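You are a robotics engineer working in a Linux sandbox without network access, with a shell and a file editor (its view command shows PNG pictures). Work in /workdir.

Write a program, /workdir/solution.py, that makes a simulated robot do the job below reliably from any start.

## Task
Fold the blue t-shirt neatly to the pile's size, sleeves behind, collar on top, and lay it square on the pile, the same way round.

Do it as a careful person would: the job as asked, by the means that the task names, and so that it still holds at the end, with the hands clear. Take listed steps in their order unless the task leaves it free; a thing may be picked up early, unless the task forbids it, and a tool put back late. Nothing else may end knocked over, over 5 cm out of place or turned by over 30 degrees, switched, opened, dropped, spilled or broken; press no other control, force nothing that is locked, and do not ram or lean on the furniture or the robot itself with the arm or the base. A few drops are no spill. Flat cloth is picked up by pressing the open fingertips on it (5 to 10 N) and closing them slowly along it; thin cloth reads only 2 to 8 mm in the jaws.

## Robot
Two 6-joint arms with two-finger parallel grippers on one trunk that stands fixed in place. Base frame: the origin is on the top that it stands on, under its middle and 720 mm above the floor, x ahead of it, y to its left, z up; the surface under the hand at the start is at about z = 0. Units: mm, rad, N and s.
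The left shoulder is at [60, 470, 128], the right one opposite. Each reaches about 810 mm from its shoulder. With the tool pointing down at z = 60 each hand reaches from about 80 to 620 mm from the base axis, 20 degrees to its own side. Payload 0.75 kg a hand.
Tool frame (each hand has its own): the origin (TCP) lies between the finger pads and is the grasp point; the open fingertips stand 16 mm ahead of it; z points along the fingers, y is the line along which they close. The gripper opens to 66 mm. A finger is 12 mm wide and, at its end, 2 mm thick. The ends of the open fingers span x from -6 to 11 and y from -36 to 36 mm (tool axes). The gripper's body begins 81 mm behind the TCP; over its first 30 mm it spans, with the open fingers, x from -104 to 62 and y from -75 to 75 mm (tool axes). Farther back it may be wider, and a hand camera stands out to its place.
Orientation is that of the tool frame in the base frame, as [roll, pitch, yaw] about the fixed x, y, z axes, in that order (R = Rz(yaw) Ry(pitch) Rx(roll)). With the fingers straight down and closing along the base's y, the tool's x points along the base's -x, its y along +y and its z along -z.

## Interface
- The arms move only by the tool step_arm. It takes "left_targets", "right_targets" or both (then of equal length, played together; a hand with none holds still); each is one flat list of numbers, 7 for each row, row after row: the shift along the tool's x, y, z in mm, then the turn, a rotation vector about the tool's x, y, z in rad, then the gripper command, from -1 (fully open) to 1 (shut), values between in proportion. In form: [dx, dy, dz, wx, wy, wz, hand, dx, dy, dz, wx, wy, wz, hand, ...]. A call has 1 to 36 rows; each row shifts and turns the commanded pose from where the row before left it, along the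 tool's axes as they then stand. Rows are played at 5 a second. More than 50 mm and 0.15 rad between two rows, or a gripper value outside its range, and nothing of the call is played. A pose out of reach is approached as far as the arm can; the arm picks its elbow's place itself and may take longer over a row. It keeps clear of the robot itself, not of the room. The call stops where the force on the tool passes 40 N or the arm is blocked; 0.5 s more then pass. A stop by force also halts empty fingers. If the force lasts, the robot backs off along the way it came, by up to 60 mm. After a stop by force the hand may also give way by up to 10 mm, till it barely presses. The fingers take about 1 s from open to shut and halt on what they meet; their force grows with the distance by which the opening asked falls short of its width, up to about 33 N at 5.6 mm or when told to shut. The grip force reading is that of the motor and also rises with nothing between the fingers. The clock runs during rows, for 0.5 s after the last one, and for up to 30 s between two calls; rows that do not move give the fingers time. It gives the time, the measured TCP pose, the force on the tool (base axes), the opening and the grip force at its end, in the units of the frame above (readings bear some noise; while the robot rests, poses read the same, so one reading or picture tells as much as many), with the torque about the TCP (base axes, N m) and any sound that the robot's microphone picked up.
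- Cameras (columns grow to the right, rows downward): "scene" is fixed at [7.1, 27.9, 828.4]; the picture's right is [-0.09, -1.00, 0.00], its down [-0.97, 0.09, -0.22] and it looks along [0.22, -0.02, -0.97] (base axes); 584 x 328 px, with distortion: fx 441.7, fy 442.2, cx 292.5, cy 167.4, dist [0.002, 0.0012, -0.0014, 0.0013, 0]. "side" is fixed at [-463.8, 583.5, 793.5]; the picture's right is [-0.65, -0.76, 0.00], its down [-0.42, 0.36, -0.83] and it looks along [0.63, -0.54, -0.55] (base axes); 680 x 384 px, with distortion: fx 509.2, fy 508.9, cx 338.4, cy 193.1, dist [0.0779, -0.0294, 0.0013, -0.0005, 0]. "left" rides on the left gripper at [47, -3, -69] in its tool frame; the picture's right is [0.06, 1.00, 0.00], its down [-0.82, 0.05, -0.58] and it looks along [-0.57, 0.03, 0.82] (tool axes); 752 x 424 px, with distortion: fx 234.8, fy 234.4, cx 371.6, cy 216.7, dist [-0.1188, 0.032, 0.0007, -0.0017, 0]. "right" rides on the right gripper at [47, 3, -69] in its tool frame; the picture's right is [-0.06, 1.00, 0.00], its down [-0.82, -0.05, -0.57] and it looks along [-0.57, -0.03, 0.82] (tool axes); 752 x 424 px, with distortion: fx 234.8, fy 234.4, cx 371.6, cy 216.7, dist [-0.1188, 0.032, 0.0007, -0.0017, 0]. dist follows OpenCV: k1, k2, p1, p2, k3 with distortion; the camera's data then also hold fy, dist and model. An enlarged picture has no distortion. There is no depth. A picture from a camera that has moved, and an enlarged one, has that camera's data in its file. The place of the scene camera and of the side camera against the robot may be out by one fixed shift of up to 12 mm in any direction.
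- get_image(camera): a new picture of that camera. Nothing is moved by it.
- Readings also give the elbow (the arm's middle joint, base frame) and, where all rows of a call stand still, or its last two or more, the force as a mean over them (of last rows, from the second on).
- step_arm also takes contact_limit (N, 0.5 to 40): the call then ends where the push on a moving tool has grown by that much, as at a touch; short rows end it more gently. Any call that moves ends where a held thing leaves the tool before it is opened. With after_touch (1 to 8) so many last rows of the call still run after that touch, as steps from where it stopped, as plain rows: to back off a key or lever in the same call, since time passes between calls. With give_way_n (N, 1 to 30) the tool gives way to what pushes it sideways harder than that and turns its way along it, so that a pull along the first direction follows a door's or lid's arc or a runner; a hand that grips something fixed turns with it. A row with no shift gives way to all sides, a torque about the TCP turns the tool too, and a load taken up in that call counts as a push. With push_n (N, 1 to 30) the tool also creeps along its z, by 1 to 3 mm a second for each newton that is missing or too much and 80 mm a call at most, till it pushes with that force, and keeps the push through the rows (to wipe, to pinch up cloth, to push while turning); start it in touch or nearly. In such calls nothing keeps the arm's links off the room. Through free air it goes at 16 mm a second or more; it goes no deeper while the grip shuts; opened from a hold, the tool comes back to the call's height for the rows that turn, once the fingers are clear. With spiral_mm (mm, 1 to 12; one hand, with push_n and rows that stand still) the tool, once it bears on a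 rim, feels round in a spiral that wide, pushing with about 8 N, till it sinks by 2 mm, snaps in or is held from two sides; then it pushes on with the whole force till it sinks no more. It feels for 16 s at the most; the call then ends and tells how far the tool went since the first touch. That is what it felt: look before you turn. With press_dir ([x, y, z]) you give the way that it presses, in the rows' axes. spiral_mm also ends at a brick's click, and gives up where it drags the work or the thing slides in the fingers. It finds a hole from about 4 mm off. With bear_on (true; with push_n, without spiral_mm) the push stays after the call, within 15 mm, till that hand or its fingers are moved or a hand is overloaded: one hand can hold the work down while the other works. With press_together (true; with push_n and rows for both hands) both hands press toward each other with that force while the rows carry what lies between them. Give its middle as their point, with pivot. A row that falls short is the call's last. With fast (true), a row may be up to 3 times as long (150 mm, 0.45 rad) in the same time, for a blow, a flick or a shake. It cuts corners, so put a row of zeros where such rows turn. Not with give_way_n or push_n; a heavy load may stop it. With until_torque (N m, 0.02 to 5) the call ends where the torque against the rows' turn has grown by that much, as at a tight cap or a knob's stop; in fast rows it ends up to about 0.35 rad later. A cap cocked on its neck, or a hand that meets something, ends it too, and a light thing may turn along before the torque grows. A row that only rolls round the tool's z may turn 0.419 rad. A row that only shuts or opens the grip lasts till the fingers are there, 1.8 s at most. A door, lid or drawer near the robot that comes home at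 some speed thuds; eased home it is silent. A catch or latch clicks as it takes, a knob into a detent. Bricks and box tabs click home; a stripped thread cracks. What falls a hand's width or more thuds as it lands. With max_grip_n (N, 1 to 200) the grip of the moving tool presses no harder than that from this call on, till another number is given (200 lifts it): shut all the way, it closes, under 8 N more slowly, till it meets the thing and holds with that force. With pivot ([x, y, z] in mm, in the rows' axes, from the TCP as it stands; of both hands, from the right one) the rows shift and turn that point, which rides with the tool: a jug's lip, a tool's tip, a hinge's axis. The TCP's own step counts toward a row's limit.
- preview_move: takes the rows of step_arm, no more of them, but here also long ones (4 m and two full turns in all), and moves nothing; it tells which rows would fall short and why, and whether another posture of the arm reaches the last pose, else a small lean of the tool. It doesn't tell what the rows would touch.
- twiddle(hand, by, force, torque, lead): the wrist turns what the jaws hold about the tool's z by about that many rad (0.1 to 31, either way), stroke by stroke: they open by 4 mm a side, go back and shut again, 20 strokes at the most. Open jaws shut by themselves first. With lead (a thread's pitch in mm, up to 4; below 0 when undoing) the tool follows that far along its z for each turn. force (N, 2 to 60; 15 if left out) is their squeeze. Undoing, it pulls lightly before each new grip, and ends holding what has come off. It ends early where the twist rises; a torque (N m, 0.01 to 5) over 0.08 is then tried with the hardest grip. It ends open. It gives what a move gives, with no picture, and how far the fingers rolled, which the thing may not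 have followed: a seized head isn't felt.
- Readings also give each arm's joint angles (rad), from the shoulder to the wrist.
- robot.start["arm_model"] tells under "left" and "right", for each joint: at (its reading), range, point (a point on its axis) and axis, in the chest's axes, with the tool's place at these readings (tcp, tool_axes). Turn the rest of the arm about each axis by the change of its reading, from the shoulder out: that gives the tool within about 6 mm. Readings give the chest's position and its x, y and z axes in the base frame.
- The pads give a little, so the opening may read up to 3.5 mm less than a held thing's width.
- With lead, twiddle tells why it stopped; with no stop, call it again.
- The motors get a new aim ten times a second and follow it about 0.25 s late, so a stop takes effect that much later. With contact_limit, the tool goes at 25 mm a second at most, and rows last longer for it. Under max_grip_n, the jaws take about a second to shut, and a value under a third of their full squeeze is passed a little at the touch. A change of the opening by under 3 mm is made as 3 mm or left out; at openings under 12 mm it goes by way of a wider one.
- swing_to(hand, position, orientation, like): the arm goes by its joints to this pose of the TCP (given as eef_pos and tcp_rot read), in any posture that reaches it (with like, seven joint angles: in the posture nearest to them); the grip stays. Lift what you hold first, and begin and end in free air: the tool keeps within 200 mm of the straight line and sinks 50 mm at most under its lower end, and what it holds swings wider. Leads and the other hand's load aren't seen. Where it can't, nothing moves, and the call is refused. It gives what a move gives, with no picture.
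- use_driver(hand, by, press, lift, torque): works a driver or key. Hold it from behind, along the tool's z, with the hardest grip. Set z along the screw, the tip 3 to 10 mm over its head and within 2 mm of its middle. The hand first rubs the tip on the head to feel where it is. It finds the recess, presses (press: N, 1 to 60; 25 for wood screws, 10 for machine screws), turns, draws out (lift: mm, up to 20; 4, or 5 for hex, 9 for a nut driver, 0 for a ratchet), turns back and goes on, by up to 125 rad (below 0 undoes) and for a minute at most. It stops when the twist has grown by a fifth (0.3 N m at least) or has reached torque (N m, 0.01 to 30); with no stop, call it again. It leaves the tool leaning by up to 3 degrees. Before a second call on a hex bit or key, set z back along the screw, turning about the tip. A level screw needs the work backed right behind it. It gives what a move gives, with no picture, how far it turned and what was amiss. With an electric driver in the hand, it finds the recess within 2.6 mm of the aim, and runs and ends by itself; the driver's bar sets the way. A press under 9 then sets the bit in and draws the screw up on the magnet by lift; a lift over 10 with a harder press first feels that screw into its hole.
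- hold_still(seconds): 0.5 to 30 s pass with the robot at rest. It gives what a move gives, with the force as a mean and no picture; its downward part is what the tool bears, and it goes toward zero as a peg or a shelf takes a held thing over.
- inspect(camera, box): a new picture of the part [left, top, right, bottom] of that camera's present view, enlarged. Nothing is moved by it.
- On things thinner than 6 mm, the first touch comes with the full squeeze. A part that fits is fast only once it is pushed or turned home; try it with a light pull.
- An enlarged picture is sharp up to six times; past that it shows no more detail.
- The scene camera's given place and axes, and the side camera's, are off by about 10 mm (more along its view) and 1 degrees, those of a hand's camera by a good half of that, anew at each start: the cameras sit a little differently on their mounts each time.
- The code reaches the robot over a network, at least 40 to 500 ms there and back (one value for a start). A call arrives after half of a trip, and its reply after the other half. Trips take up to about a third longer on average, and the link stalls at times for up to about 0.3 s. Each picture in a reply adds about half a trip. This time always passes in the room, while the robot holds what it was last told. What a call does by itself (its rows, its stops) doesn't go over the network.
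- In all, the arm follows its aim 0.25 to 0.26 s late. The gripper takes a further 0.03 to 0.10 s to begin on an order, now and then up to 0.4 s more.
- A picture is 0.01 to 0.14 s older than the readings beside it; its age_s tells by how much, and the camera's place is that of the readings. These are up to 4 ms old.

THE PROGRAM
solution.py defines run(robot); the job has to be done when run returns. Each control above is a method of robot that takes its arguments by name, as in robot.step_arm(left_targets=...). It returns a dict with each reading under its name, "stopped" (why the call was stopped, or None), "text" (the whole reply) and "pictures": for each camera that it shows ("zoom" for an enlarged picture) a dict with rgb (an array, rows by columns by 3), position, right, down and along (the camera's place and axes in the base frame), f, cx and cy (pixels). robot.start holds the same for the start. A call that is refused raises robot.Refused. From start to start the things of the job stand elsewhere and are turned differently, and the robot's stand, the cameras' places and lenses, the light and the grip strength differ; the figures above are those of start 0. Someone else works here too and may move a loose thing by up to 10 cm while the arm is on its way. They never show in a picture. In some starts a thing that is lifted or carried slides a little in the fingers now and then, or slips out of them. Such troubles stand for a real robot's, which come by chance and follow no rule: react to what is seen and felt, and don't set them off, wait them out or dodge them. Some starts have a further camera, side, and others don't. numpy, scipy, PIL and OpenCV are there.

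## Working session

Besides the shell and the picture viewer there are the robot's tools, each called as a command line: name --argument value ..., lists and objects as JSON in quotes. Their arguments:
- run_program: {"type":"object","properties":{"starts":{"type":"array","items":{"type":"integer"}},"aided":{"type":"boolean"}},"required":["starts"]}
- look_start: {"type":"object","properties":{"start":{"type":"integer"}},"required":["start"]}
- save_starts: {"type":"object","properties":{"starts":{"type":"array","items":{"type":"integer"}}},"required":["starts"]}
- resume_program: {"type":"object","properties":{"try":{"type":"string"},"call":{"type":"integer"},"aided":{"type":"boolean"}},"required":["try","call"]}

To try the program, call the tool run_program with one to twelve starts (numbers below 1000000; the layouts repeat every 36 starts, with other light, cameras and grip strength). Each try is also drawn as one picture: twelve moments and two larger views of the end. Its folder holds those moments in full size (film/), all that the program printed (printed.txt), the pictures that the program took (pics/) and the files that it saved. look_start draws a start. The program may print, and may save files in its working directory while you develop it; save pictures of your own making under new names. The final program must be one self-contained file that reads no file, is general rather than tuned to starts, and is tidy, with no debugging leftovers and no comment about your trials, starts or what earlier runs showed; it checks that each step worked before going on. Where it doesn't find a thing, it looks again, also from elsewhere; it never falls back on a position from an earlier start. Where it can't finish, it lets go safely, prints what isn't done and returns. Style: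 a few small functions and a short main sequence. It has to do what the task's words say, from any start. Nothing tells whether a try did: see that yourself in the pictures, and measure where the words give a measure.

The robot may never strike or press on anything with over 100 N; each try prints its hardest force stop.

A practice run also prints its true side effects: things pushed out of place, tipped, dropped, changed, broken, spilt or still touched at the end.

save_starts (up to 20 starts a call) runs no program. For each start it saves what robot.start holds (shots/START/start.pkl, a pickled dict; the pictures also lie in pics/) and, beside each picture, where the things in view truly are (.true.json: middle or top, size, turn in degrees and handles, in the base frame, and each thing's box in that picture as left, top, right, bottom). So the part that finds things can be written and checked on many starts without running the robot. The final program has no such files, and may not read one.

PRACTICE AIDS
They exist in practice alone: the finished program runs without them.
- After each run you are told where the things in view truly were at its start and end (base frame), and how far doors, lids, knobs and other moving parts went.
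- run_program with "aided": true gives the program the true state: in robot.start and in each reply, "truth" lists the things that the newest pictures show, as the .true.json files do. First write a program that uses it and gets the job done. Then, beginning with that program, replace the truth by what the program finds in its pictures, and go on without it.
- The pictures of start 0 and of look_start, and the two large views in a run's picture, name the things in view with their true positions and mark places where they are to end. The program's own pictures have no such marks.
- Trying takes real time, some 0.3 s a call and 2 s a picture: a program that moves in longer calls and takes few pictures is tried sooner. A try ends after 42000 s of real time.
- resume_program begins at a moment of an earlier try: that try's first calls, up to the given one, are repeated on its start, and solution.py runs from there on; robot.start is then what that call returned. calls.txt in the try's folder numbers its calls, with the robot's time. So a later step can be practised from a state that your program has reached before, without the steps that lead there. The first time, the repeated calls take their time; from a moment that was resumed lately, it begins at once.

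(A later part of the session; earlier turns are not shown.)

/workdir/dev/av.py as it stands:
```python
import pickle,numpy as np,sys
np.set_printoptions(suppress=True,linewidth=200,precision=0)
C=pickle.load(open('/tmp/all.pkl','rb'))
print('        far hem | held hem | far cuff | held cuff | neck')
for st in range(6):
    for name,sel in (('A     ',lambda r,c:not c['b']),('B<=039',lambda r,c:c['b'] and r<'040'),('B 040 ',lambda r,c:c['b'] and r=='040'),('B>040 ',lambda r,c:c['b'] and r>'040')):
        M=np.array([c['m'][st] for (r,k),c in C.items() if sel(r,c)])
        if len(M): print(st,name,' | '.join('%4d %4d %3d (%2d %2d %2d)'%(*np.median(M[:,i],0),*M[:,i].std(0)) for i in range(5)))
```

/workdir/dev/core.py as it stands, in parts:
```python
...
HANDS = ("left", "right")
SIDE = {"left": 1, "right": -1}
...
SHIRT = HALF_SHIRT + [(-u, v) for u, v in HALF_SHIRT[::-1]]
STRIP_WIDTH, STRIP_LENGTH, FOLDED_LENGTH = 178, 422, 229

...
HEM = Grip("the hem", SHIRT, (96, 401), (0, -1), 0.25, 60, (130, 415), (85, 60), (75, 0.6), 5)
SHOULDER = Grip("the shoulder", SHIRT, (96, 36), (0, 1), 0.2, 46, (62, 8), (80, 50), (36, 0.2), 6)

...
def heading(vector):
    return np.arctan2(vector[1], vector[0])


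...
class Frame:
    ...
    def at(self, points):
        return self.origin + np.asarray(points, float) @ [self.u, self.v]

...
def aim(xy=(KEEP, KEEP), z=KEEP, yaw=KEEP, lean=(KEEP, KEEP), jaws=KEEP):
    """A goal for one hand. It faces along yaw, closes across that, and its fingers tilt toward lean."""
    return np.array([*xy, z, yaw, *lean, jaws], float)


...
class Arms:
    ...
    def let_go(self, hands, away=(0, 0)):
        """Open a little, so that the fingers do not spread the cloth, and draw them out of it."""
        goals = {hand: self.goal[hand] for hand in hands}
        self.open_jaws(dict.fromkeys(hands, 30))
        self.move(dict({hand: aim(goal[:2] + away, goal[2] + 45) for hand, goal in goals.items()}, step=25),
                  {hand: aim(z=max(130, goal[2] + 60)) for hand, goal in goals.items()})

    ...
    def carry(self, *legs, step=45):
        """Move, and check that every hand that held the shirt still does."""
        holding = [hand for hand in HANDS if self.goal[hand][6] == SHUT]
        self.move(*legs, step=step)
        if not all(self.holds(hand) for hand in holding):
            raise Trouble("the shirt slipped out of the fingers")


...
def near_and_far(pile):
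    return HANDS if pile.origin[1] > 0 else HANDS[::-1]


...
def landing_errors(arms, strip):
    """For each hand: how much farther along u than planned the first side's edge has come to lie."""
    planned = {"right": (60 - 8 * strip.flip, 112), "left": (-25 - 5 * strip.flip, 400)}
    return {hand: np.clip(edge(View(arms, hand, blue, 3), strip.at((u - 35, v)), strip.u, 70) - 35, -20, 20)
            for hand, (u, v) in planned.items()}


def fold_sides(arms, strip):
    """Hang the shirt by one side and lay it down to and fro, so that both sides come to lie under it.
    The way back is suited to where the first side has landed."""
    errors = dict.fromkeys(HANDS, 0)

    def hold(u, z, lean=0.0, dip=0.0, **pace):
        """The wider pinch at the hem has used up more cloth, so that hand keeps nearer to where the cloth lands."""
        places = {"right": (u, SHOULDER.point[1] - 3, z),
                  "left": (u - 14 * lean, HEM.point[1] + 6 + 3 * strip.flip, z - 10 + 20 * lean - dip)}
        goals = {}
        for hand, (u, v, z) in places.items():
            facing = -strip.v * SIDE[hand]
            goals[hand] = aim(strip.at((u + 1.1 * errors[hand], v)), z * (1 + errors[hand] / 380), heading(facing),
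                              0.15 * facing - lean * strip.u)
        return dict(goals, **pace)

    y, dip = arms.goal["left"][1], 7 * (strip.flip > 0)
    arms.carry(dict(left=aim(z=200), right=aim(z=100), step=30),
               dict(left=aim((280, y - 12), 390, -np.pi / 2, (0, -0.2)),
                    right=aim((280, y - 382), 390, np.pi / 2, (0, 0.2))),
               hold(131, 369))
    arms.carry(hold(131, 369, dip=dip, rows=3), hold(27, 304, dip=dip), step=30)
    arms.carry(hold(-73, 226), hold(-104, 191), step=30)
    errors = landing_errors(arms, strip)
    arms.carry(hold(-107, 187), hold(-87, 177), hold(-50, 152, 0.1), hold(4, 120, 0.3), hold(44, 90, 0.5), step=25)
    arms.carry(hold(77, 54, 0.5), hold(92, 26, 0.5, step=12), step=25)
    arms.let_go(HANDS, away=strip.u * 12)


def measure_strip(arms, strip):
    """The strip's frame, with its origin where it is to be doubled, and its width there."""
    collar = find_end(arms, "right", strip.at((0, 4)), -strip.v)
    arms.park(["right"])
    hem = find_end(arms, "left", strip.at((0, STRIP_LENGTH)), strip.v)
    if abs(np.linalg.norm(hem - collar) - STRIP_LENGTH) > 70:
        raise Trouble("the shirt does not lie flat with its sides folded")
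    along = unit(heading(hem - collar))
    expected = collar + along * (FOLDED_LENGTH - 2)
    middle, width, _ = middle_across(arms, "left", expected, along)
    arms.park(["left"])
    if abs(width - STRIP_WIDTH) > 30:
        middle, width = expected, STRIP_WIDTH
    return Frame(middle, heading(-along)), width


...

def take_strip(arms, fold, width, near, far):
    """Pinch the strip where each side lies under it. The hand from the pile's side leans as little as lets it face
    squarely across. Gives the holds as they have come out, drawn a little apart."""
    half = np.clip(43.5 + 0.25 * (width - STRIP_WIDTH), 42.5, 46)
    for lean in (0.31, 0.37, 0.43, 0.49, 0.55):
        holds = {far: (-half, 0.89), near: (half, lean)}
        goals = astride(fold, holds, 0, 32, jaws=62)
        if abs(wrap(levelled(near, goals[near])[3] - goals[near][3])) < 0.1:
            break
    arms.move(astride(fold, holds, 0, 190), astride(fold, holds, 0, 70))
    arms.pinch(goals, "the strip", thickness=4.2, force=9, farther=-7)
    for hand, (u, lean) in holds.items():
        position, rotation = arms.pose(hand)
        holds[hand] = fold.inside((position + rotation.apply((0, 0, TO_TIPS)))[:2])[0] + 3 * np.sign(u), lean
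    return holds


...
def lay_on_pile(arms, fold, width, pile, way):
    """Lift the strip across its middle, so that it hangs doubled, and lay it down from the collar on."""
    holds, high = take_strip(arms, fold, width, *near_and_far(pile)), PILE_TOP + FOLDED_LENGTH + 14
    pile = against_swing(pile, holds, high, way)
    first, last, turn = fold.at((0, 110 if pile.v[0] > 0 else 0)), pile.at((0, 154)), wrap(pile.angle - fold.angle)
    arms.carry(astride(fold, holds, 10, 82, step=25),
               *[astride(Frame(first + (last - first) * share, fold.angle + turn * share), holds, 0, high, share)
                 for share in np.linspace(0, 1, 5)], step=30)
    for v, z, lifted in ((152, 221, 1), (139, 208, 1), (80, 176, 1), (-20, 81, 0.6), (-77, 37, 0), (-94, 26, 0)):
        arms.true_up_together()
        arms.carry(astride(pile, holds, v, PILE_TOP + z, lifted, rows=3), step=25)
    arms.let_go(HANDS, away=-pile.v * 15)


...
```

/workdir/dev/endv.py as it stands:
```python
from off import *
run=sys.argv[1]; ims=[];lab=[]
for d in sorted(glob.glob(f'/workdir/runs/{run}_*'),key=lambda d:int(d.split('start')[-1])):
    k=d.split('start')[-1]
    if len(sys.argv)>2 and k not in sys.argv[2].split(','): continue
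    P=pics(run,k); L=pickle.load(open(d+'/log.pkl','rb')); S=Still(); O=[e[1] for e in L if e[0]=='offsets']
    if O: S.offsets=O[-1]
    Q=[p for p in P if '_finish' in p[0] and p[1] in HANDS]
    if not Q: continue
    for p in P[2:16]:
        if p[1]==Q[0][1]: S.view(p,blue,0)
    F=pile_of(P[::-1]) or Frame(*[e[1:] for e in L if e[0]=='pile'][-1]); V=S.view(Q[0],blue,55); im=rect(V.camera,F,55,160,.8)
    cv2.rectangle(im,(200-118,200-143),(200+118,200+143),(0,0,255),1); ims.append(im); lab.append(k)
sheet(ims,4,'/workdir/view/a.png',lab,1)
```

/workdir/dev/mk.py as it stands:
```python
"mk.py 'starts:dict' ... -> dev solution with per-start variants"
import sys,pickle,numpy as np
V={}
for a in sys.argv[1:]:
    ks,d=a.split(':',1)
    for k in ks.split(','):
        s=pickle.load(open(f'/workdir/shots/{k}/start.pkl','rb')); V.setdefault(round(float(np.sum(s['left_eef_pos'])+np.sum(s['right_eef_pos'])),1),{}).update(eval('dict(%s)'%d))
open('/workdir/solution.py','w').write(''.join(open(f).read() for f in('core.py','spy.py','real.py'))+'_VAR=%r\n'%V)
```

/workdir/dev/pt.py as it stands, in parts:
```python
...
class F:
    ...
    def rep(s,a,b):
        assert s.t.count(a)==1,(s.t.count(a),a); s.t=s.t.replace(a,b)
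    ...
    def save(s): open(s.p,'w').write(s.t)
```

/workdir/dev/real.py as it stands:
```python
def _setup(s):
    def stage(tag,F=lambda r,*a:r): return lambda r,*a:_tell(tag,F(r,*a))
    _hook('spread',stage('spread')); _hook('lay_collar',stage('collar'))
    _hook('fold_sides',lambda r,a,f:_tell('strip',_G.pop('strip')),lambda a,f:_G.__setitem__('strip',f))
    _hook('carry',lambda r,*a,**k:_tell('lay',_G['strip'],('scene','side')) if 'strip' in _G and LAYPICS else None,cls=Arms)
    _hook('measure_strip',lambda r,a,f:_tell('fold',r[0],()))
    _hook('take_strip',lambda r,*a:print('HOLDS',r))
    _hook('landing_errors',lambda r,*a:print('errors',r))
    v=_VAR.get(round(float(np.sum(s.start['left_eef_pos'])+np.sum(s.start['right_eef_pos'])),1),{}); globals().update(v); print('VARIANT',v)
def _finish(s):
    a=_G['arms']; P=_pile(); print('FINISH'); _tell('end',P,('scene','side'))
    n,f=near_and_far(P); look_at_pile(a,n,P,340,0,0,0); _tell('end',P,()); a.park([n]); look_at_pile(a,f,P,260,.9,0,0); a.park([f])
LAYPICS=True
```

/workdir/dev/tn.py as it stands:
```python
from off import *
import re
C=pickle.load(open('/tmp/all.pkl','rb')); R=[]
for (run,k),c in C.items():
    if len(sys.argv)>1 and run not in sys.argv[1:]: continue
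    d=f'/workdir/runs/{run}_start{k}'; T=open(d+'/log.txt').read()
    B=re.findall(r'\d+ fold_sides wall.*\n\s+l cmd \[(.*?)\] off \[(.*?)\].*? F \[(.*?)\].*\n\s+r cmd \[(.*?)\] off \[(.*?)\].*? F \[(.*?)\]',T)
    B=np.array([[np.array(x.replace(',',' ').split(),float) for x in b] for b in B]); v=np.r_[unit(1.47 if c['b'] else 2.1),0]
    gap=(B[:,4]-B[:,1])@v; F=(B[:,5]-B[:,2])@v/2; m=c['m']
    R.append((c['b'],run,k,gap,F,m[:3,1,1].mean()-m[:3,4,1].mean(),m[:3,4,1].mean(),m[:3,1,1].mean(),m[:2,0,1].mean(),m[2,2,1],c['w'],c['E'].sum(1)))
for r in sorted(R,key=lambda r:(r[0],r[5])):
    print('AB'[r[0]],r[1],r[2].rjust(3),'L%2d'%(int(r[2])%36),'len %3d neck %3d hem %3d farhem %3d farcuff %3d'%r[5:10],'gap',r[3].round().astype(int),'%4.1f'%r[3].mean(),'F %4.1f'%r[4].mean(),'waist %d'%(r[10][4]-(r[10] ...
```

```bash
cd /workdir/dev; cat > p15.py <<'EOF'
from pt import F
f=F('core.py')
f.rep("STRIP_WIDTH, STRIP_LENGTH, FOLDED_LENGTH = 178, 422, 229","STRIP_WIDTH, STRIP_LENGTH, FOLDED_LENGTH = 172, 422, 229")
f.rep('SHIRT, (96, 36), (0, 1), 0.2, 46','SHIRT, (93, 36), (0, 1), 0.2, 46')
f.rep('"right": (60 - 8 * strip.flip, 112), "left": (-25 - 5 * strip.flip, 400)','"right": (63 - 5 * strip.flip, 112), "left": (-27 - 5 * strip.flip, 400)')
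a=f.s.index('def fold_sides'); b=f.s.index('def measure_strip')
f.s=f.s[:a]+'''def fold_sides(arms, strip):
    """Hang the shirt by one side and lay it down to and fro, so that both sides come to lie under it.
    The way back follows where the first side has landed; if that is short, the strip is made narrower."""
    errors, narrower = dict.fromkeys(HANDS, 0), {"right": 5.5 + 3.5 * strip.flip, "left": 3 + 3 * strip.flip}

    def hold(u, z, lean=0.0, **pace):
        """The wider pinch at the hem has used up more cloth, so that hand keeps nearer to where the cloth lands."""
        places = {"right": (u, SHOULDER.point[1] - 3, z), "left": (u - 14 * lean, HEM.point[1] + 7, z - 10 + 20 * lean)}
        goals, hanging = {}, min(z / 187, 1)
        for hand, (u, v, z) in places.items():
            facing, less = -strip.v * SIDE[hand], narrower[hand] - min(errors[hand], 0) / 2
            goals[hand] = aim(strip.at((u + 0.9 * errors[hand] - less * (1 - hanging), v)), z - less * hanging,
                              heading(facing), 0.15 * facing - lean * strip.u)
        return dict(goals, **pace)

    y = arms.goal["left"][1]
    arms.carry(dict(left=aim(z=200), right=aim(z=100), step=30),
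               dict(left=aim((280, y - 12), 390, -np.pi / 2, (0, -0.2)),
                    right=aim((280, y - 382), 390, np.pi / 2, (0, 0.2))),
               hold(131, 369))
    arms.carry(hold(131, 369, rows=3), hold(27, 304), step=30)
    arms.carry(hold(-73, 226), hold(-104, 191), step=30)
    errors = landing_errors(arms, strip)
    arms.carry(hold(-107, 187), hold(-87, 177), hold(-50, 152, 0.1), hold(4, 120, 0.3), hold(44, 90, 0.5), step=25)
    arms.carry(hold(77, 54, 0.5), hold(92, 26, 0.5, step=12), step=25)
    arms.let_go(HANDS, away=strip.u * 12)


'''+f.s[b:]
f.rep("def take_strip(arms, fold, width, near, far):","def take_strip(arms, fold, width, way, near, far):")
f.rep("half = np.clip(43.5 + 0.25 * (width - STRIP_WIDTH), 42.5, 46)","half = 42.5 - 1.25 * way + np.clip(0.15 * (width - STRIP_WIDTH), -0.5, 2.5)")
f.rep("farther=-7","farther=-5")
f.rep("take_strip(arms, fold, width, *near_and_far(pile))","take_strip(arms, fold, width, way, *near_and_far(pile))")
f.save()
EOF
cat pt.py; PYTHONPATH=. python3 p15.py; awk 'length>120' core.py; cp core.py core_v15.py; python3 mk.py; python3 fake.py 5; tail -3 /tmp/log.txt | cut -c1-300; python3 fake.py 6; tail -3 /tmp/log.txt | cut -c1-300
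```

```text
"patch helpers"
class F:
    def __init__(s,p): s.p=p; s.t=open(p).read()
    def rep(s,a,b):
        assert s.t.count(a)==1,(s.t.count(a),a); s.t=s.t.replace(a,b)
    def between(s,a,b,new):
        assert s.t.count(a)==1,(s.t.count(a),a); i=s.t.index(a); j=s.t.index(b,i+1); s.t=s.t[:i]+new+s.t[j:]
    def save(s): open(s.p,'w').write(s.t)
    r cmd [ 215. -370.  324.] off [-0.1 -2.7  3.8] rot [-0.6  0.1 -0.1] tilt 12 cross -1 F [-0.6, 0.7, 0.3] w 66.0 gf 0
WARN take.home_in/polel:-37 take.pinch/polel:-42 take.pinch.press_and_shut/polel:-42 spread/polel:-36 lay_collar/baser:-11 lay_on_pile/basel:-64 lay_on_pile/poler:-14
total wall 6
    l cmd [215. 370. 324.] off [-0.2  2.5  4.3] rot [0.6 0.1 0.1] tilt 12 cross 1 F [-0.4, -0.4, 0.4] w 66.0 gf 0
WARN spread/basel:-42 lay_on_pile/baser:-30 lay_on_pile.let_go.open_jaws/baser:-30 lay_on_pile.let_go/baser:-29 check_result.park.rise/baser:-28 check_result.park/baser:-37
total wall 5Traceback (most recent call last):
  File "/workdir/dev/p15.py", line 6, in <module>
    a=f.s.index('def fold_sides'); b=f.s.index('def measure_strip')
      ^^^
AttributeError: 'F' object has no attribute 's'
solution.py:442: RuntimeWarning: invalid value encountered in cast
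  cv2.fillPoly(self.clear, [np.int32(tip + finger * (side, 1))], 0)
solution.py:442: RuntimeWarning: invalid value encountered in cast
  cv2.fillPoly(self.clear, [np.int32(tip + finger * (side, 1))], 0)
```

```bash
cd /workdir/dev; sed -i 's/f\.s\b/f.t/g' p15.py; PYTHONPATH=. python3 p15.py; awk 'length>120' core.py; cp core.py core_v15.py; diff core_v14.py core.py | grep -c '^>' ; python3 mk.py; python3 fake.py 5; tail -2 /tmp/log.txt | cut -c1-300; grep -c CRASH /tmp/log.txt; cat fake.py | head -40; grep -l "Warning" ../runs/0{35,36,39,40}_*/printed.txt
```

```text
17
WARN take.home_in/polel:-37 take.pinch/polel:-42 take.pinch.press_and_shut/polel:-42 spread/polel:-36 lay_collar/baser:-11 lay_on_pile/basel:-63 lay_on_pile/poler:-12
total wall 4
0
"dry run of solution.py against a kinematic stand-in (syntax and reach only)"
import sys,pickle,json,glob,os,numpy as np
from scipy.spatial.transform import Rotation as Rot
class Fake:
    fake=True
    class Refused(Exception): pass
    def __init__(s,k):
        s.start=pickle.load(open(f'/workdir/shots/{k}/start.pkl','rb'))
        s.start['truth']=[t for f in glob.glob(f'/workdir/shots/{k}/pics/*scene.true.json') for t in json.load(open(f))['things']]
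        s.r={k:v for k,v in s.start.items() if k!='pictures'}; s.r['stopped']=None; s.r['text']='chest axes'; s.r['clock']=0.
    def step_arm(s,**a):
        for h in('left','right'):
            rows=np.reshape(a.get(h+'_targets',[]),(-1,7)); p=np.array(s.r[h+'_eef_pos'],float); R=Rot.from_euler('xyz',s.r[h+'_tcp_rot'])
            big=3 if a.get('fast') else 1; assert len(rows)<=36
            for r in rows:
                assert np.linalg.norm(r[:3])<=50*big and np.linalg.norm(r[3:6])<=0.15*big and abs(r[6])<=1,r
                p=p+R.apply(r[:3]); R=R*Rot.from_rotvec(r[3:6]); s.r[h+'_gripper_width']=max(3,33*(1-r[6])); s.r[h+'_grip_force']=25*(r[6]==1)
            s.r[h+'_eef_pos']=list(p); s.r[h+'_tcp_rot']=list(R.as_euler('xyz'))
            if len(rows): n=len(rows)
        s.r['clock']=round(s.r['clock']+n*0.2+0.5,1); return dict(s.r)
    def preview_move(s,**a): return dict(text='',stopped=None)
    def hold_still(s,seconds): return dict(s.r)
    def get_image(s,camera): return dict(s.r,pictures={camera:s.start['pictures'][camera]})
    def inspect(s,camera,box): return dict(s.r,pictures={'zoom':s.start['pictures'][camera]})
os.chdir('/tmp'); ns={}; exec(compile(open('/workdir/solution.py').read(),'solution.py','exec'),ns); ns['run'](Fake(int(sys.argv[1])))solution.py:442: RuntimeWarning: invalid value encountered in cast
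  cv2.fillPoly(self.clear, [np.int32(tip + finger * (side, 1))], 0)
```

run_program --starts '[351,354,352,344,329,356,353,342,335,330,331,346]' --aided true

```text
start 351: the program ran to its end; ended at 265 s after 143 calls; force stops 0; side effects: none; picture: runs/041_start351/film.png
truly, at the start (base frame, mm): blue t-shirt middle [226.0, -88.0, 25.0], its own corners (two of the hem, then the upper outer ends) [[255.0, -116.0, 2.0], [237.0, -55.0, 38.0], [248.0, 19.0, 18.0], [232.0, -205.0, 1.0]], the middle of its top edge [137.0, 9.0, 5.0], 23% lying open; folded t-shirt middle [260.0, 229.0, 31.0], turned 103.0 degrees; folded t-shirt middle [250.0, 216.0, 10.0], turned 100.0 degrees
truly, at the end (base frame, mm): blue t-shirt middle [269.0, 236.0, 56.0], its own corners (two of the hem, then the upper outer ends) [[220.0, 164.0, 57.0], [207.0, 252.0, 51.0], [199.0, 228.0, 46.0], [217.0, 232.0, 56.0]], the middle of its top edge [142.0, 226.0, 42.0], 31% lying open; folded t-shirt middle [260.0, 229.0, 31.0], turned 103.0 degrees; folded t-shirt middle [250.0, 216.0, 10.0], turned 100.0 degrees

start 354: the program ran to its end; ended at 202 s after 143 calls; force stops 0; side effects: none; picture: runs/041_start354/film.png
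truly, at the start (base frame, mm): blue t-shirt middle [230.0, -38.0, 25.0], its own corners (two of the hem, then the upper outer ends) [[263.0, -61.0, 2.0], [236.0, -4.0, 39.0], [237.0, 72.0, 18.0], [253.0, -152.0, 1.0]], the middle of its top edge [129.0, 45.0, 5.0], 23% lying open; folded t-shirt middle [220.0, 252.0, 31.0], turned 63.0 degrees; folded t-shirt middle [211.0, 248.0, 10.0], turned 61.0 degrees
truly, at the end (base frame, mm): blue t-shirt middle [230.0, 256.0, 57.0], its own corners (two of the hem, then the upper outer ends) [[135.0, 225.0, 46.0], [181.0, 324.0, 52.0], [168.0, 283.0, 44.0], [159.0, 287.0, 65.0]], the middle of its top edge [127.0, 318.0, 43.0], 30% lying open; folded t-shirt middle [220.0, 252.0, 31.0], turned 63.0 degrees; folded t-shirt middle [211.0, 248.0, 10.0], turned 61.0 degrees

start 352: the program ran to its end; ended at 194 s after 143 calls; force stops 0; side effects: none; picture: runs/041_start352/film.png
truly, at the start (base frame, mm): blue t-shirt middle [178.0, -77.0, 25.0], its own corners (two of the hem, then the upper outer ends) [[213.0, -97.0, 2.0], [180.0, -42.0, 39.0], [172.0, 32.0, 18.0], [212.0, -189.0, 1.0]], the middle of its top edge [68.0, -6.0, 5.0], 22% lying open; folded t-shirt middle [273.0, 261.0, 31.0], turned 65.0 degrees; folded t-shirt middle [264.0, 257.0, 10.0], turned 63.0 degrees
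truly, at the end (base frame, mm): blue t-shirt middle [280.0, 255.0, 58.0], its own corners (two of the hem, then the upper outer ends) [[207.0, 241.0, 53.0], [249.0, 305.0, 66.0], [240.0, 300.0, 45.0], [201.0, 302.0, 55.0]], the middle of its top edge [166.0, 308.0, 42.0], 28% lying open; folded t-shirt middle [273.0, 261.0, 31.0], turned 65.0 degrees; folded t-shirt middle [264.0, 257.0, 10.0], turned 63.0 degrees

start 344: the program ran to its end; ended at 279 s after 143 calls; force stops 0; side effects: none; picture: runs/041_start344/film.png
truly, at the start (base frame, mm): blue t-shirt middle [230.0, -15.0, 25.0], its own corners (two of the hem, then the upper outer ends) [[266.0, -33.0, 2.0], [231.0, 20.0, 39.0], [221.0, 94.0, 18.0], [269.0, -125.0, 1.0]], the middle of its top edge [117.0, 52.0, 5.0], 23% lying open; folded t-shirt middle [230.0, 285.0, 31.0], turned 103.0 degrees; folded t-shirt middle [220.0, 273.0, 10.0], turned 101.0 degrees
truly, at the end (base frame, mm): blue t-shirt middle [244.0, 284.0, 59.0], its own corners (two of the hem, then the upper outer ends) [[199.0, 249.0, 54.0], [172.0, 301.0, 68.0], [179.0, 274.0, 64.0], [176.0, 277.0, 49.0]], the middle of its top edge [122.0, 268.0, 43.0], 29% lying open; folded t-shirt middle [230.0, 285.0, 31.0], turned 103.0 degrees; folded t-shirt middle [220.0, 273.0, 10.0], turned 101.0 degrees

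start 329: the program ran to its end; ended at 254 s after 149 calls; force stops 0; side effects: none; picture: runs/041_start329/film.png
truly, at the start (base frame, mm): blue t-shirt middle [161.0, -160.0, 25.0], its own corners (two of the hem, then the upper outer ends) [[201.0, -168.0, 2.0], [153.0, -126.0, 39.0], [122.0, -58.0, 18.0], [229.0, -255.0, 1.0]], the middle of its top edge [34.0, -127.0, 5.0], 23% lying open; folded t-shirt middle [140.0, 219.0, 31.0], turned 62.0 degrees; folded t-shirt middle [132.0, 216.0, 10.0], turned 59.0 degrees
truly, at the end (base frame, mm): blue t-shirt middle [150.0, 200.0, 52.0], its own corners (two of the hem, then the upper outer ends) [[60.0, 142.0, 19.0], [120.0, 300.0, 46.0], [118.0, 258.0, 47.0], [52.0, 189.0, 43.0]], the middle of its top edge [49.0, 287.0, 45.0], 34% lying open; folded t-shirt middle [140.0, 219.0, 31.0], turned 62.0 degrees; folded t-shirt middle [132.0, 216.0, 10.0], turned 59.0 degrees

start 356: the program ran to its end; ended at 219 s after 146 calls; force stops 0; side effects: none; picture: runs/041_start356/film.png
truly, at the start (base frame, mm): blue t-shirt middle [210.0, -68.0, 25.0], its own corners (two of the hem, then the upper outer ends) [[246.0, -87.0, 2.0], [213.0, -33.0, 39.0], [204.0, 41.0, 18.0], [247.0, -179.0, 1.0]], the middle of its top edge [99.0, 2.0, 5.0], 22% lying open; folded t-shirt middle [153.0, 180.0, 31.0], turned 81.0 degrees; folded t-shirt middle [143.0, 183.0, 10.0], turned 78.0 degrees
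truly, at the end (base frame, mm): blue t-shirt middle [169.0, 180.0, 58.0], its own corners (two of the hem, then the upper outer ends) [[115.0, 166.0, 46.0], [129.0, 216.0, 48.0], [128.0, 196.0, 43.0], [98.0, 208.0, 50.0]], the middle of its top edge [49.0, 213.0, 43.0], 28% lying open; folded t-shirt middle [153.0, 180.0, 31.0], turned 81.0 degrees; folded t-shirt middle [143.0, 183.0, 10.0], turned 78.0 degrees

start 353: the program ran to its end; ended at 199 s after 143 calls; force stops 0; side effects: none; picture: runs/041_start353/film.png
truly, at the start (base frame, mm): blue t-shirt middle [203.0, -7.0, 25.0], its own corners (two of the hem, then the upper outer ends) [[240.0, -23.0, 2.0], [202.0, 28.0, 39.0], [186.0, 101.0, 18.0], [249.0, -114.0, 1.0]], the middle of its top edge [86.0, 52.0, 5.0], 23% lying open; folded t-shirt middle [243.0, 286.0, 31.0], turned 114.0 degrees; folded t-shirt middle [235.0, 279.0, 10.0], turned 112.0 degrees
truly, at the end (base frame, mm): blue t-shirt middle [245.0, 287.0, 59.0], its own corners (two of the hem, then the upper outer ends) [[213.0, 233.0, 48.0], [182.0, 290.0, 49.0], [203.0, 256.0, 43.0], [172.0, 268.0, 58.0]], the middle of its top edge [129.0, 254.0, 38.0], 28% lying open; folded t-shirt middle [243.0, 286.0, 31.0], turned 114.0 degrees; folded t-shirt middle [235.0, 279.0, 10.0], turned 112.0 degrees

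start 342: the program ran to its end; ended at 198 s after 143 calls; force stops 0; side effects: none; picture: runs/041_start342/film.png
truly, at the start (base frame, mm): blue t-shirt middle [160.0, -99.0, 25.0], its own corners (two of the hem, then the upper outer ends) [[193.0, -123.0, 2.0], [167.0, -65.0, 39.0], [168.0, 10.0, 18.0], [181.0, -214.0, 1.0]], the middle of its top edge [60.0, -15.0, 5.0], 23% lying open; folded t-shirt middle [213.0, 203.0, 31.0], turned 118.0 degrees; folded t-shirt middle [207.0, 199.0, 10.0], turned 115.0 degrees
truly, at the end (base frame, mm): blue t-shirt middle [222.0, 211.0, 57.0], its own corners (two of the hem, then the upper outer ends) [[181.0, 162.0, 58.0], [163.0, 197.0, 53.0], [151.0, 177.0, 43.0], [149.0, 214.0, 65.0]], the middle of its top edge [126.0, 140.0, 43.0], 29% lying open; folded t-shirt middle [213.0, 203.0, 31.0], turned 118.0 degrees; folded t-shirt middle [207.0, 199.0, 10.0], turned 115.0 degrees

start 335: the program ran to its end; ended at 246 s after 145 calls; force stops 0; side effects: none; picture: runs/041_start335/film.png
truly, at the start (base frame, mm): blue t-shirt middle [199.0, -123.0, 25.0], its own corners (two of the hem, then the upper outer ends) [[228.0, -151.0, 2.0], [210.0, -90.0, 39.0], [221.0, -16.0, 18.0], [205.0, -240.0, 1.0]], the middle of its top edge [110.0, -26.0, 5.0], 23% lying open; folded t-shirt middle [127.0, 233.0, 31.0], turned 117.0 degrees; folded t-shirt middle [121.0, 228.0, 10.0], turned 115.0 degrees
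truly, at the end (base frame, mm): blue t-shirt middle [134.0, 240.0, 57.0], its own corners (two of the hem, then the upper outer ends) [[100.0, 144.0, 55.0], [78.0, 258.0, 46.0], [72.0, 213.0, 47.0], [71.0, 205.0, 56.0]], the middle of its top edge [19.0, 190.0, 42.0], 31% lying open; folded t-shirt middle [127.0, 233.0, 31.0], turned 117.0 degrees; folded t-shirt middle [121.0, 228.0, 10.0], turned 115.0 degrees

start 330: the program ran to its end; ended at 221 s after 143 calls; force stops 0; side effects: none; picture: runs/041_start330/film.png
truly, at the start (base frame, mm): blue t-shirt middle [249.0, 71.0, 25.0], its own corners (two of the hem, then the upper outer ends) [[211.0, 84.0, 2.0], [254.0, 37.0, 38.0], [274.0, -36.0, 18.0], [193.0, 174.0, 1.0]], the middle of its top edge [371.0, 23.0, 5.0], 23% lying open; folded t-shirt middle [192.0, -247.0, 31.0], turned -81.0 degrees; folded t-shirt middle [203.0, -236.0, 10.0], turned -84.0 degrees
truly, at the end (base frame, mm): blue t-shirt middle [178.0, -246.0, 57.0], its own corners (two of the hem, then the upper outer ends) [[254.0, -195.0, 48.0], [243.0, -280.0, 55.0], [239.0, -195.0, 59.0], [229.0, -262.0, 49.0]], the middle of its top edge [292.0, -213.0, 43.0], 29% lying open; folded t-shirt middle [192.0, -247.0, 31.0], turned -81.0 degrees; folded t-shirt middle [203.0, -236.0, 10.0], turned -84.0 degrees

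start 331: the program ran to its end; ended at 213 s after 145 calls; force stops 0; side effects: none; picture: runs/041_start331/film.png
truly, at the start (base frame, mm): blue t-shirt middle [247.0, 34.0, 25.0], its own corners (two of the hem, then the upper outer ends) [[206.0, 35.0, 2.0], [260.0, 2.0, 39.0], [302.0, -60.0, 18.0], [164.0, 117.0, 1.0]], the middle of its top edge [377.0, 22.0, 5.0], 22% lying open; folded t-shirt middle [250.0, -295.0, 31.0], turned -67.0 degrees; folded t-shirt middle [257.0, -288.0, 10.0], turned -69.0 degrees
truly, at the end (base frame, mm): blue t-shirt middle [239.0, -301.0, 58.0], its own corners (two of the hem, then the upper outer ends) [[295.0, -239.0, 48.0], [332.0, -341.0, 60.0], [289.0, -258.0, 75.0], [297.0, -315.0, 55.0]], the middle of its top edge [340.0, -245.0, 43.0], 28% lying open; folded t-shirt middle [250.0, -295.0, 31.0], turned -67.0 degrees; folded t-shirt middle [257.0, -288.0, 10.0], turned -69.0 degrees

start 346: the program ran to its end; ended at 203 s after 143 calls; force stops 0; side effects: none; picture: runs/041_start346/film.png
truly, at the start (base frame, mm): blue t-shirt middle [285.0, 8.0, 25.0], its own corners (two of the hem, then the upper outer ends) [[245.0, 18.0, 2.0], [291.0, -27.0, 39.0], [317.0, -97.0, 18.0], [223.0, 107.0, 1.0]], the middle of its top edge [409.0, -34.0, 5.0], 23% lying open; folded t-shirt middle [179.0, -224.0, 31.0], turned -77.0 degrees; folded t-shirt middle [189.0, -212.0, 10.0], turned -80.0 degrees
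truly, at the end (base frame, mm): blue t-shirt middle [166.0, -224.0, 57.0], its own corners (two of the hem, then the upper outer ends) [[237.0, -170.0, 45.0], [247.0, -270.0, 49.0], [218.0, -187.0, 62.0], [228.0, -238.0, 42.0]], the middle of its top edge [284.0, -197.0, 43.0], 30% lying open; folded t-shirt middle [179.0, -224.0, 31.0], turned -77.0 degrees; folded t-shirt middle [189.0, -212.0, 10.0], turned -80.0 degrees
```

```bash
cd /workdir/dev; grep "Not done\|CRASH" ../runs/041_*/log.txt; python3 pk.py 041; python3 all.py 034 035 036 039 040 041 | grep " 041 \|run"; python3 tb.py 041; python3 endv.py 041
```

```text
041 329 B strip [172, 175, 197] widths [195 204 209 215 200 190] extent [121  95] 216 ends [121 111] 232
041 330 A strip [179, 173, 181] widths [169 177 187 193 193 188] extent [102  92] 194 ends [117 105] 222
041 331 A strip [171, 163, 172] widths [163 175 184 185 183 177] extent [91 98] 189 ends [123  93] 216
041 335 B strip [170, 180, 188] widths [186 191 196 196 200 194] extent [ 93 110] 203 ends [113 110] 223
041 342 B strip [176, 165, 162] widths [171 178 191 207 205 202] extent [100 107] 207 ends [115 106] 221
041 344 B strip [171, 169, 183] widths [174 181 196 206 200 186] extent [105 101] 206 ends [130  95] 225
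041 346 A strip [175, 174, 184] widths [177 186 190 194 193 191] extent [95 99] 194 ends [114 106] 220
041 351 B strip [173, 173, 178] widths [182 188 197 206 198 186] extent [ 95 115] 210 ends [112 117] 229
041 352 B strip [179, 172, 187] widths [167 178 188 195 194 185] extent [103  95] 198 ends [119 106] 225
041 353 B strip [176, 175, 172] widths [165 175 183 191 191 191] extent [ 95 103] 198 ends [111 104] 215
041 354 B strip [173, 177, 183] widths [167 179 197 207 205 196] extent [ 95 116] 211 ends [106 114] 220
041 356 B strip [158, 177, 177] widths [161 173 181 192 192 191] extent [ 90 102] 192 ends [111 111] 222
run  k  L  err(r,l) | st2 farcuff farhem | end farcuff heldcuff neck farhem heldhem | strip c m h | packet maxw ext
A 041 330 L 6    0  -11 |   62  -31 |   74  -52   19  -26   54 | 179 173 181 | 193 194
A 041 331 L 7    0  -16 |   62  -55 |   81  -55    6  -41   46 | 171 163 172 | 185 189
A 041 346 L22    8    0 |   73  -18 |   78  -38   13  -17   77 | 175 174 184 | 194 194
B 041 354 L30  -20   20 |   47  -18 |   51  -77  -13    4   78 | 173 177 183 | 207 211
B 041 342 L18  -16   -2 |   44  -52 |   45  -69   -6  -40   21 | 176 165 162 | 207 207
B 041 344 L20  -10   -3 |   51  -67 |   55  -60  -12  -63   13 | 171 169 183 | 206 206
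B 041 351 L27   -2   -9 |   57  -56 |   64  -27  -10  -41   54 | 173 173 178 | 206 210
B 041 352 L28    0    2 |   60  -44 |   65  -59    1  -42   26 | 179 172 187 | 195 198
B 041 356 L32    1   20 |   86  -12 |   87  -27    4    4   89 | 158 177 177 | 192 192
B 041 329 L 5    3   -8 |   81  -49 |   86  -16  -16  -44   76 | 172 175 197 | 215 216
B 041 353 L29    5   19 |   62  -30 |   70  -36  -13   -1   52 | 176 175 172 | 191 198
B 041 335 L11    9   18 |   61  -19 |   63  -50   11  -15   61 | 170 180 188 | 200 203
  run     k     A     n    wF    wN   w2F   w2N    uF    uN    zF    zN  span stret   top   mid  hemF  hemN cuffF cuffN  neck foldF foldN    w0    ws  open   dhF   dhN dneck  ztop
   41   331     1     1   7.0   6.7   6.7   6.3   -43    43    12    16    82     7   171   163   -22    65   -56    81     0    66    79   163   185    28    12     9   -11    83
   41   352     0     1   5.3   6.3   5.0   5.9   -41    42    11     9    81     7   179   172   -28    41   -62    62     3    76    89   167   195    28    18   -11    -6    83
   41   353     0     1   7.0   5.9   5.5   5.9   -41    41    12    15    78     8   176   175   -33    21   -61    44    19   100    67   165   191    28     3     7    -2    84
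   41   356     0     2   6.5   6.8   6.0   6.5   -43    41    13    11    81     6   158   177   -58    27   -78    36    -1    76    82   161   192    28   -38     5    17    81
   41   330     1     1   6.4   5.3   6.2   5.3   -43    43    13    12    83    13   179   173   -16    64   -54    73    14    78    90   169   193    28    26   -23   -32    79
   41   342     0     1   5.3   5.7   4.9   5.3   -41    42    10    11    80     7   176   165   -25    35   -59    54   -11    74    84   171   207    28    -4   -17    -4    85
   41   344     0     1   6.0   6.3   5.3   5.8   -41    41    12     7    79    10   171   169   -24    52   -62    54     6    92    86   174   206    28     4   -23     2    84
   41   346     1     1   5.2   7.0   5.2   6.4   -43    45    11    10    85     9   175   174   -19    75   -49    67    -1    82    91   177   194    30    21   -15    -2    81
   41   354     0     1   5.4   6.3   5.1   5.7   -42    45    10    13    83     5   173   177   -55    17   -60    70    -2    68    95   167   207    30     8    29    19    82
   41   335     0     1   6.5   6.5   5.8   6.1   -45    43    15    14    85     5   170   180   -57    20   -58    55    -7   103    85   186   196    31    10    25    18    84
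   41   351     0     1   5.7   5.7   5.7   5.4   -44    43    15     5    84     5   173   173   -64    31   -70    21     5    89    85   182   206    31   -10     3    19    82
   41   329     0     2   5.8   6.1   4.9   5.8   -49    40    13     8    86     6   172   175   -86    34   -85    19    21   103    87   195   215    34    20    28    -4    85
```

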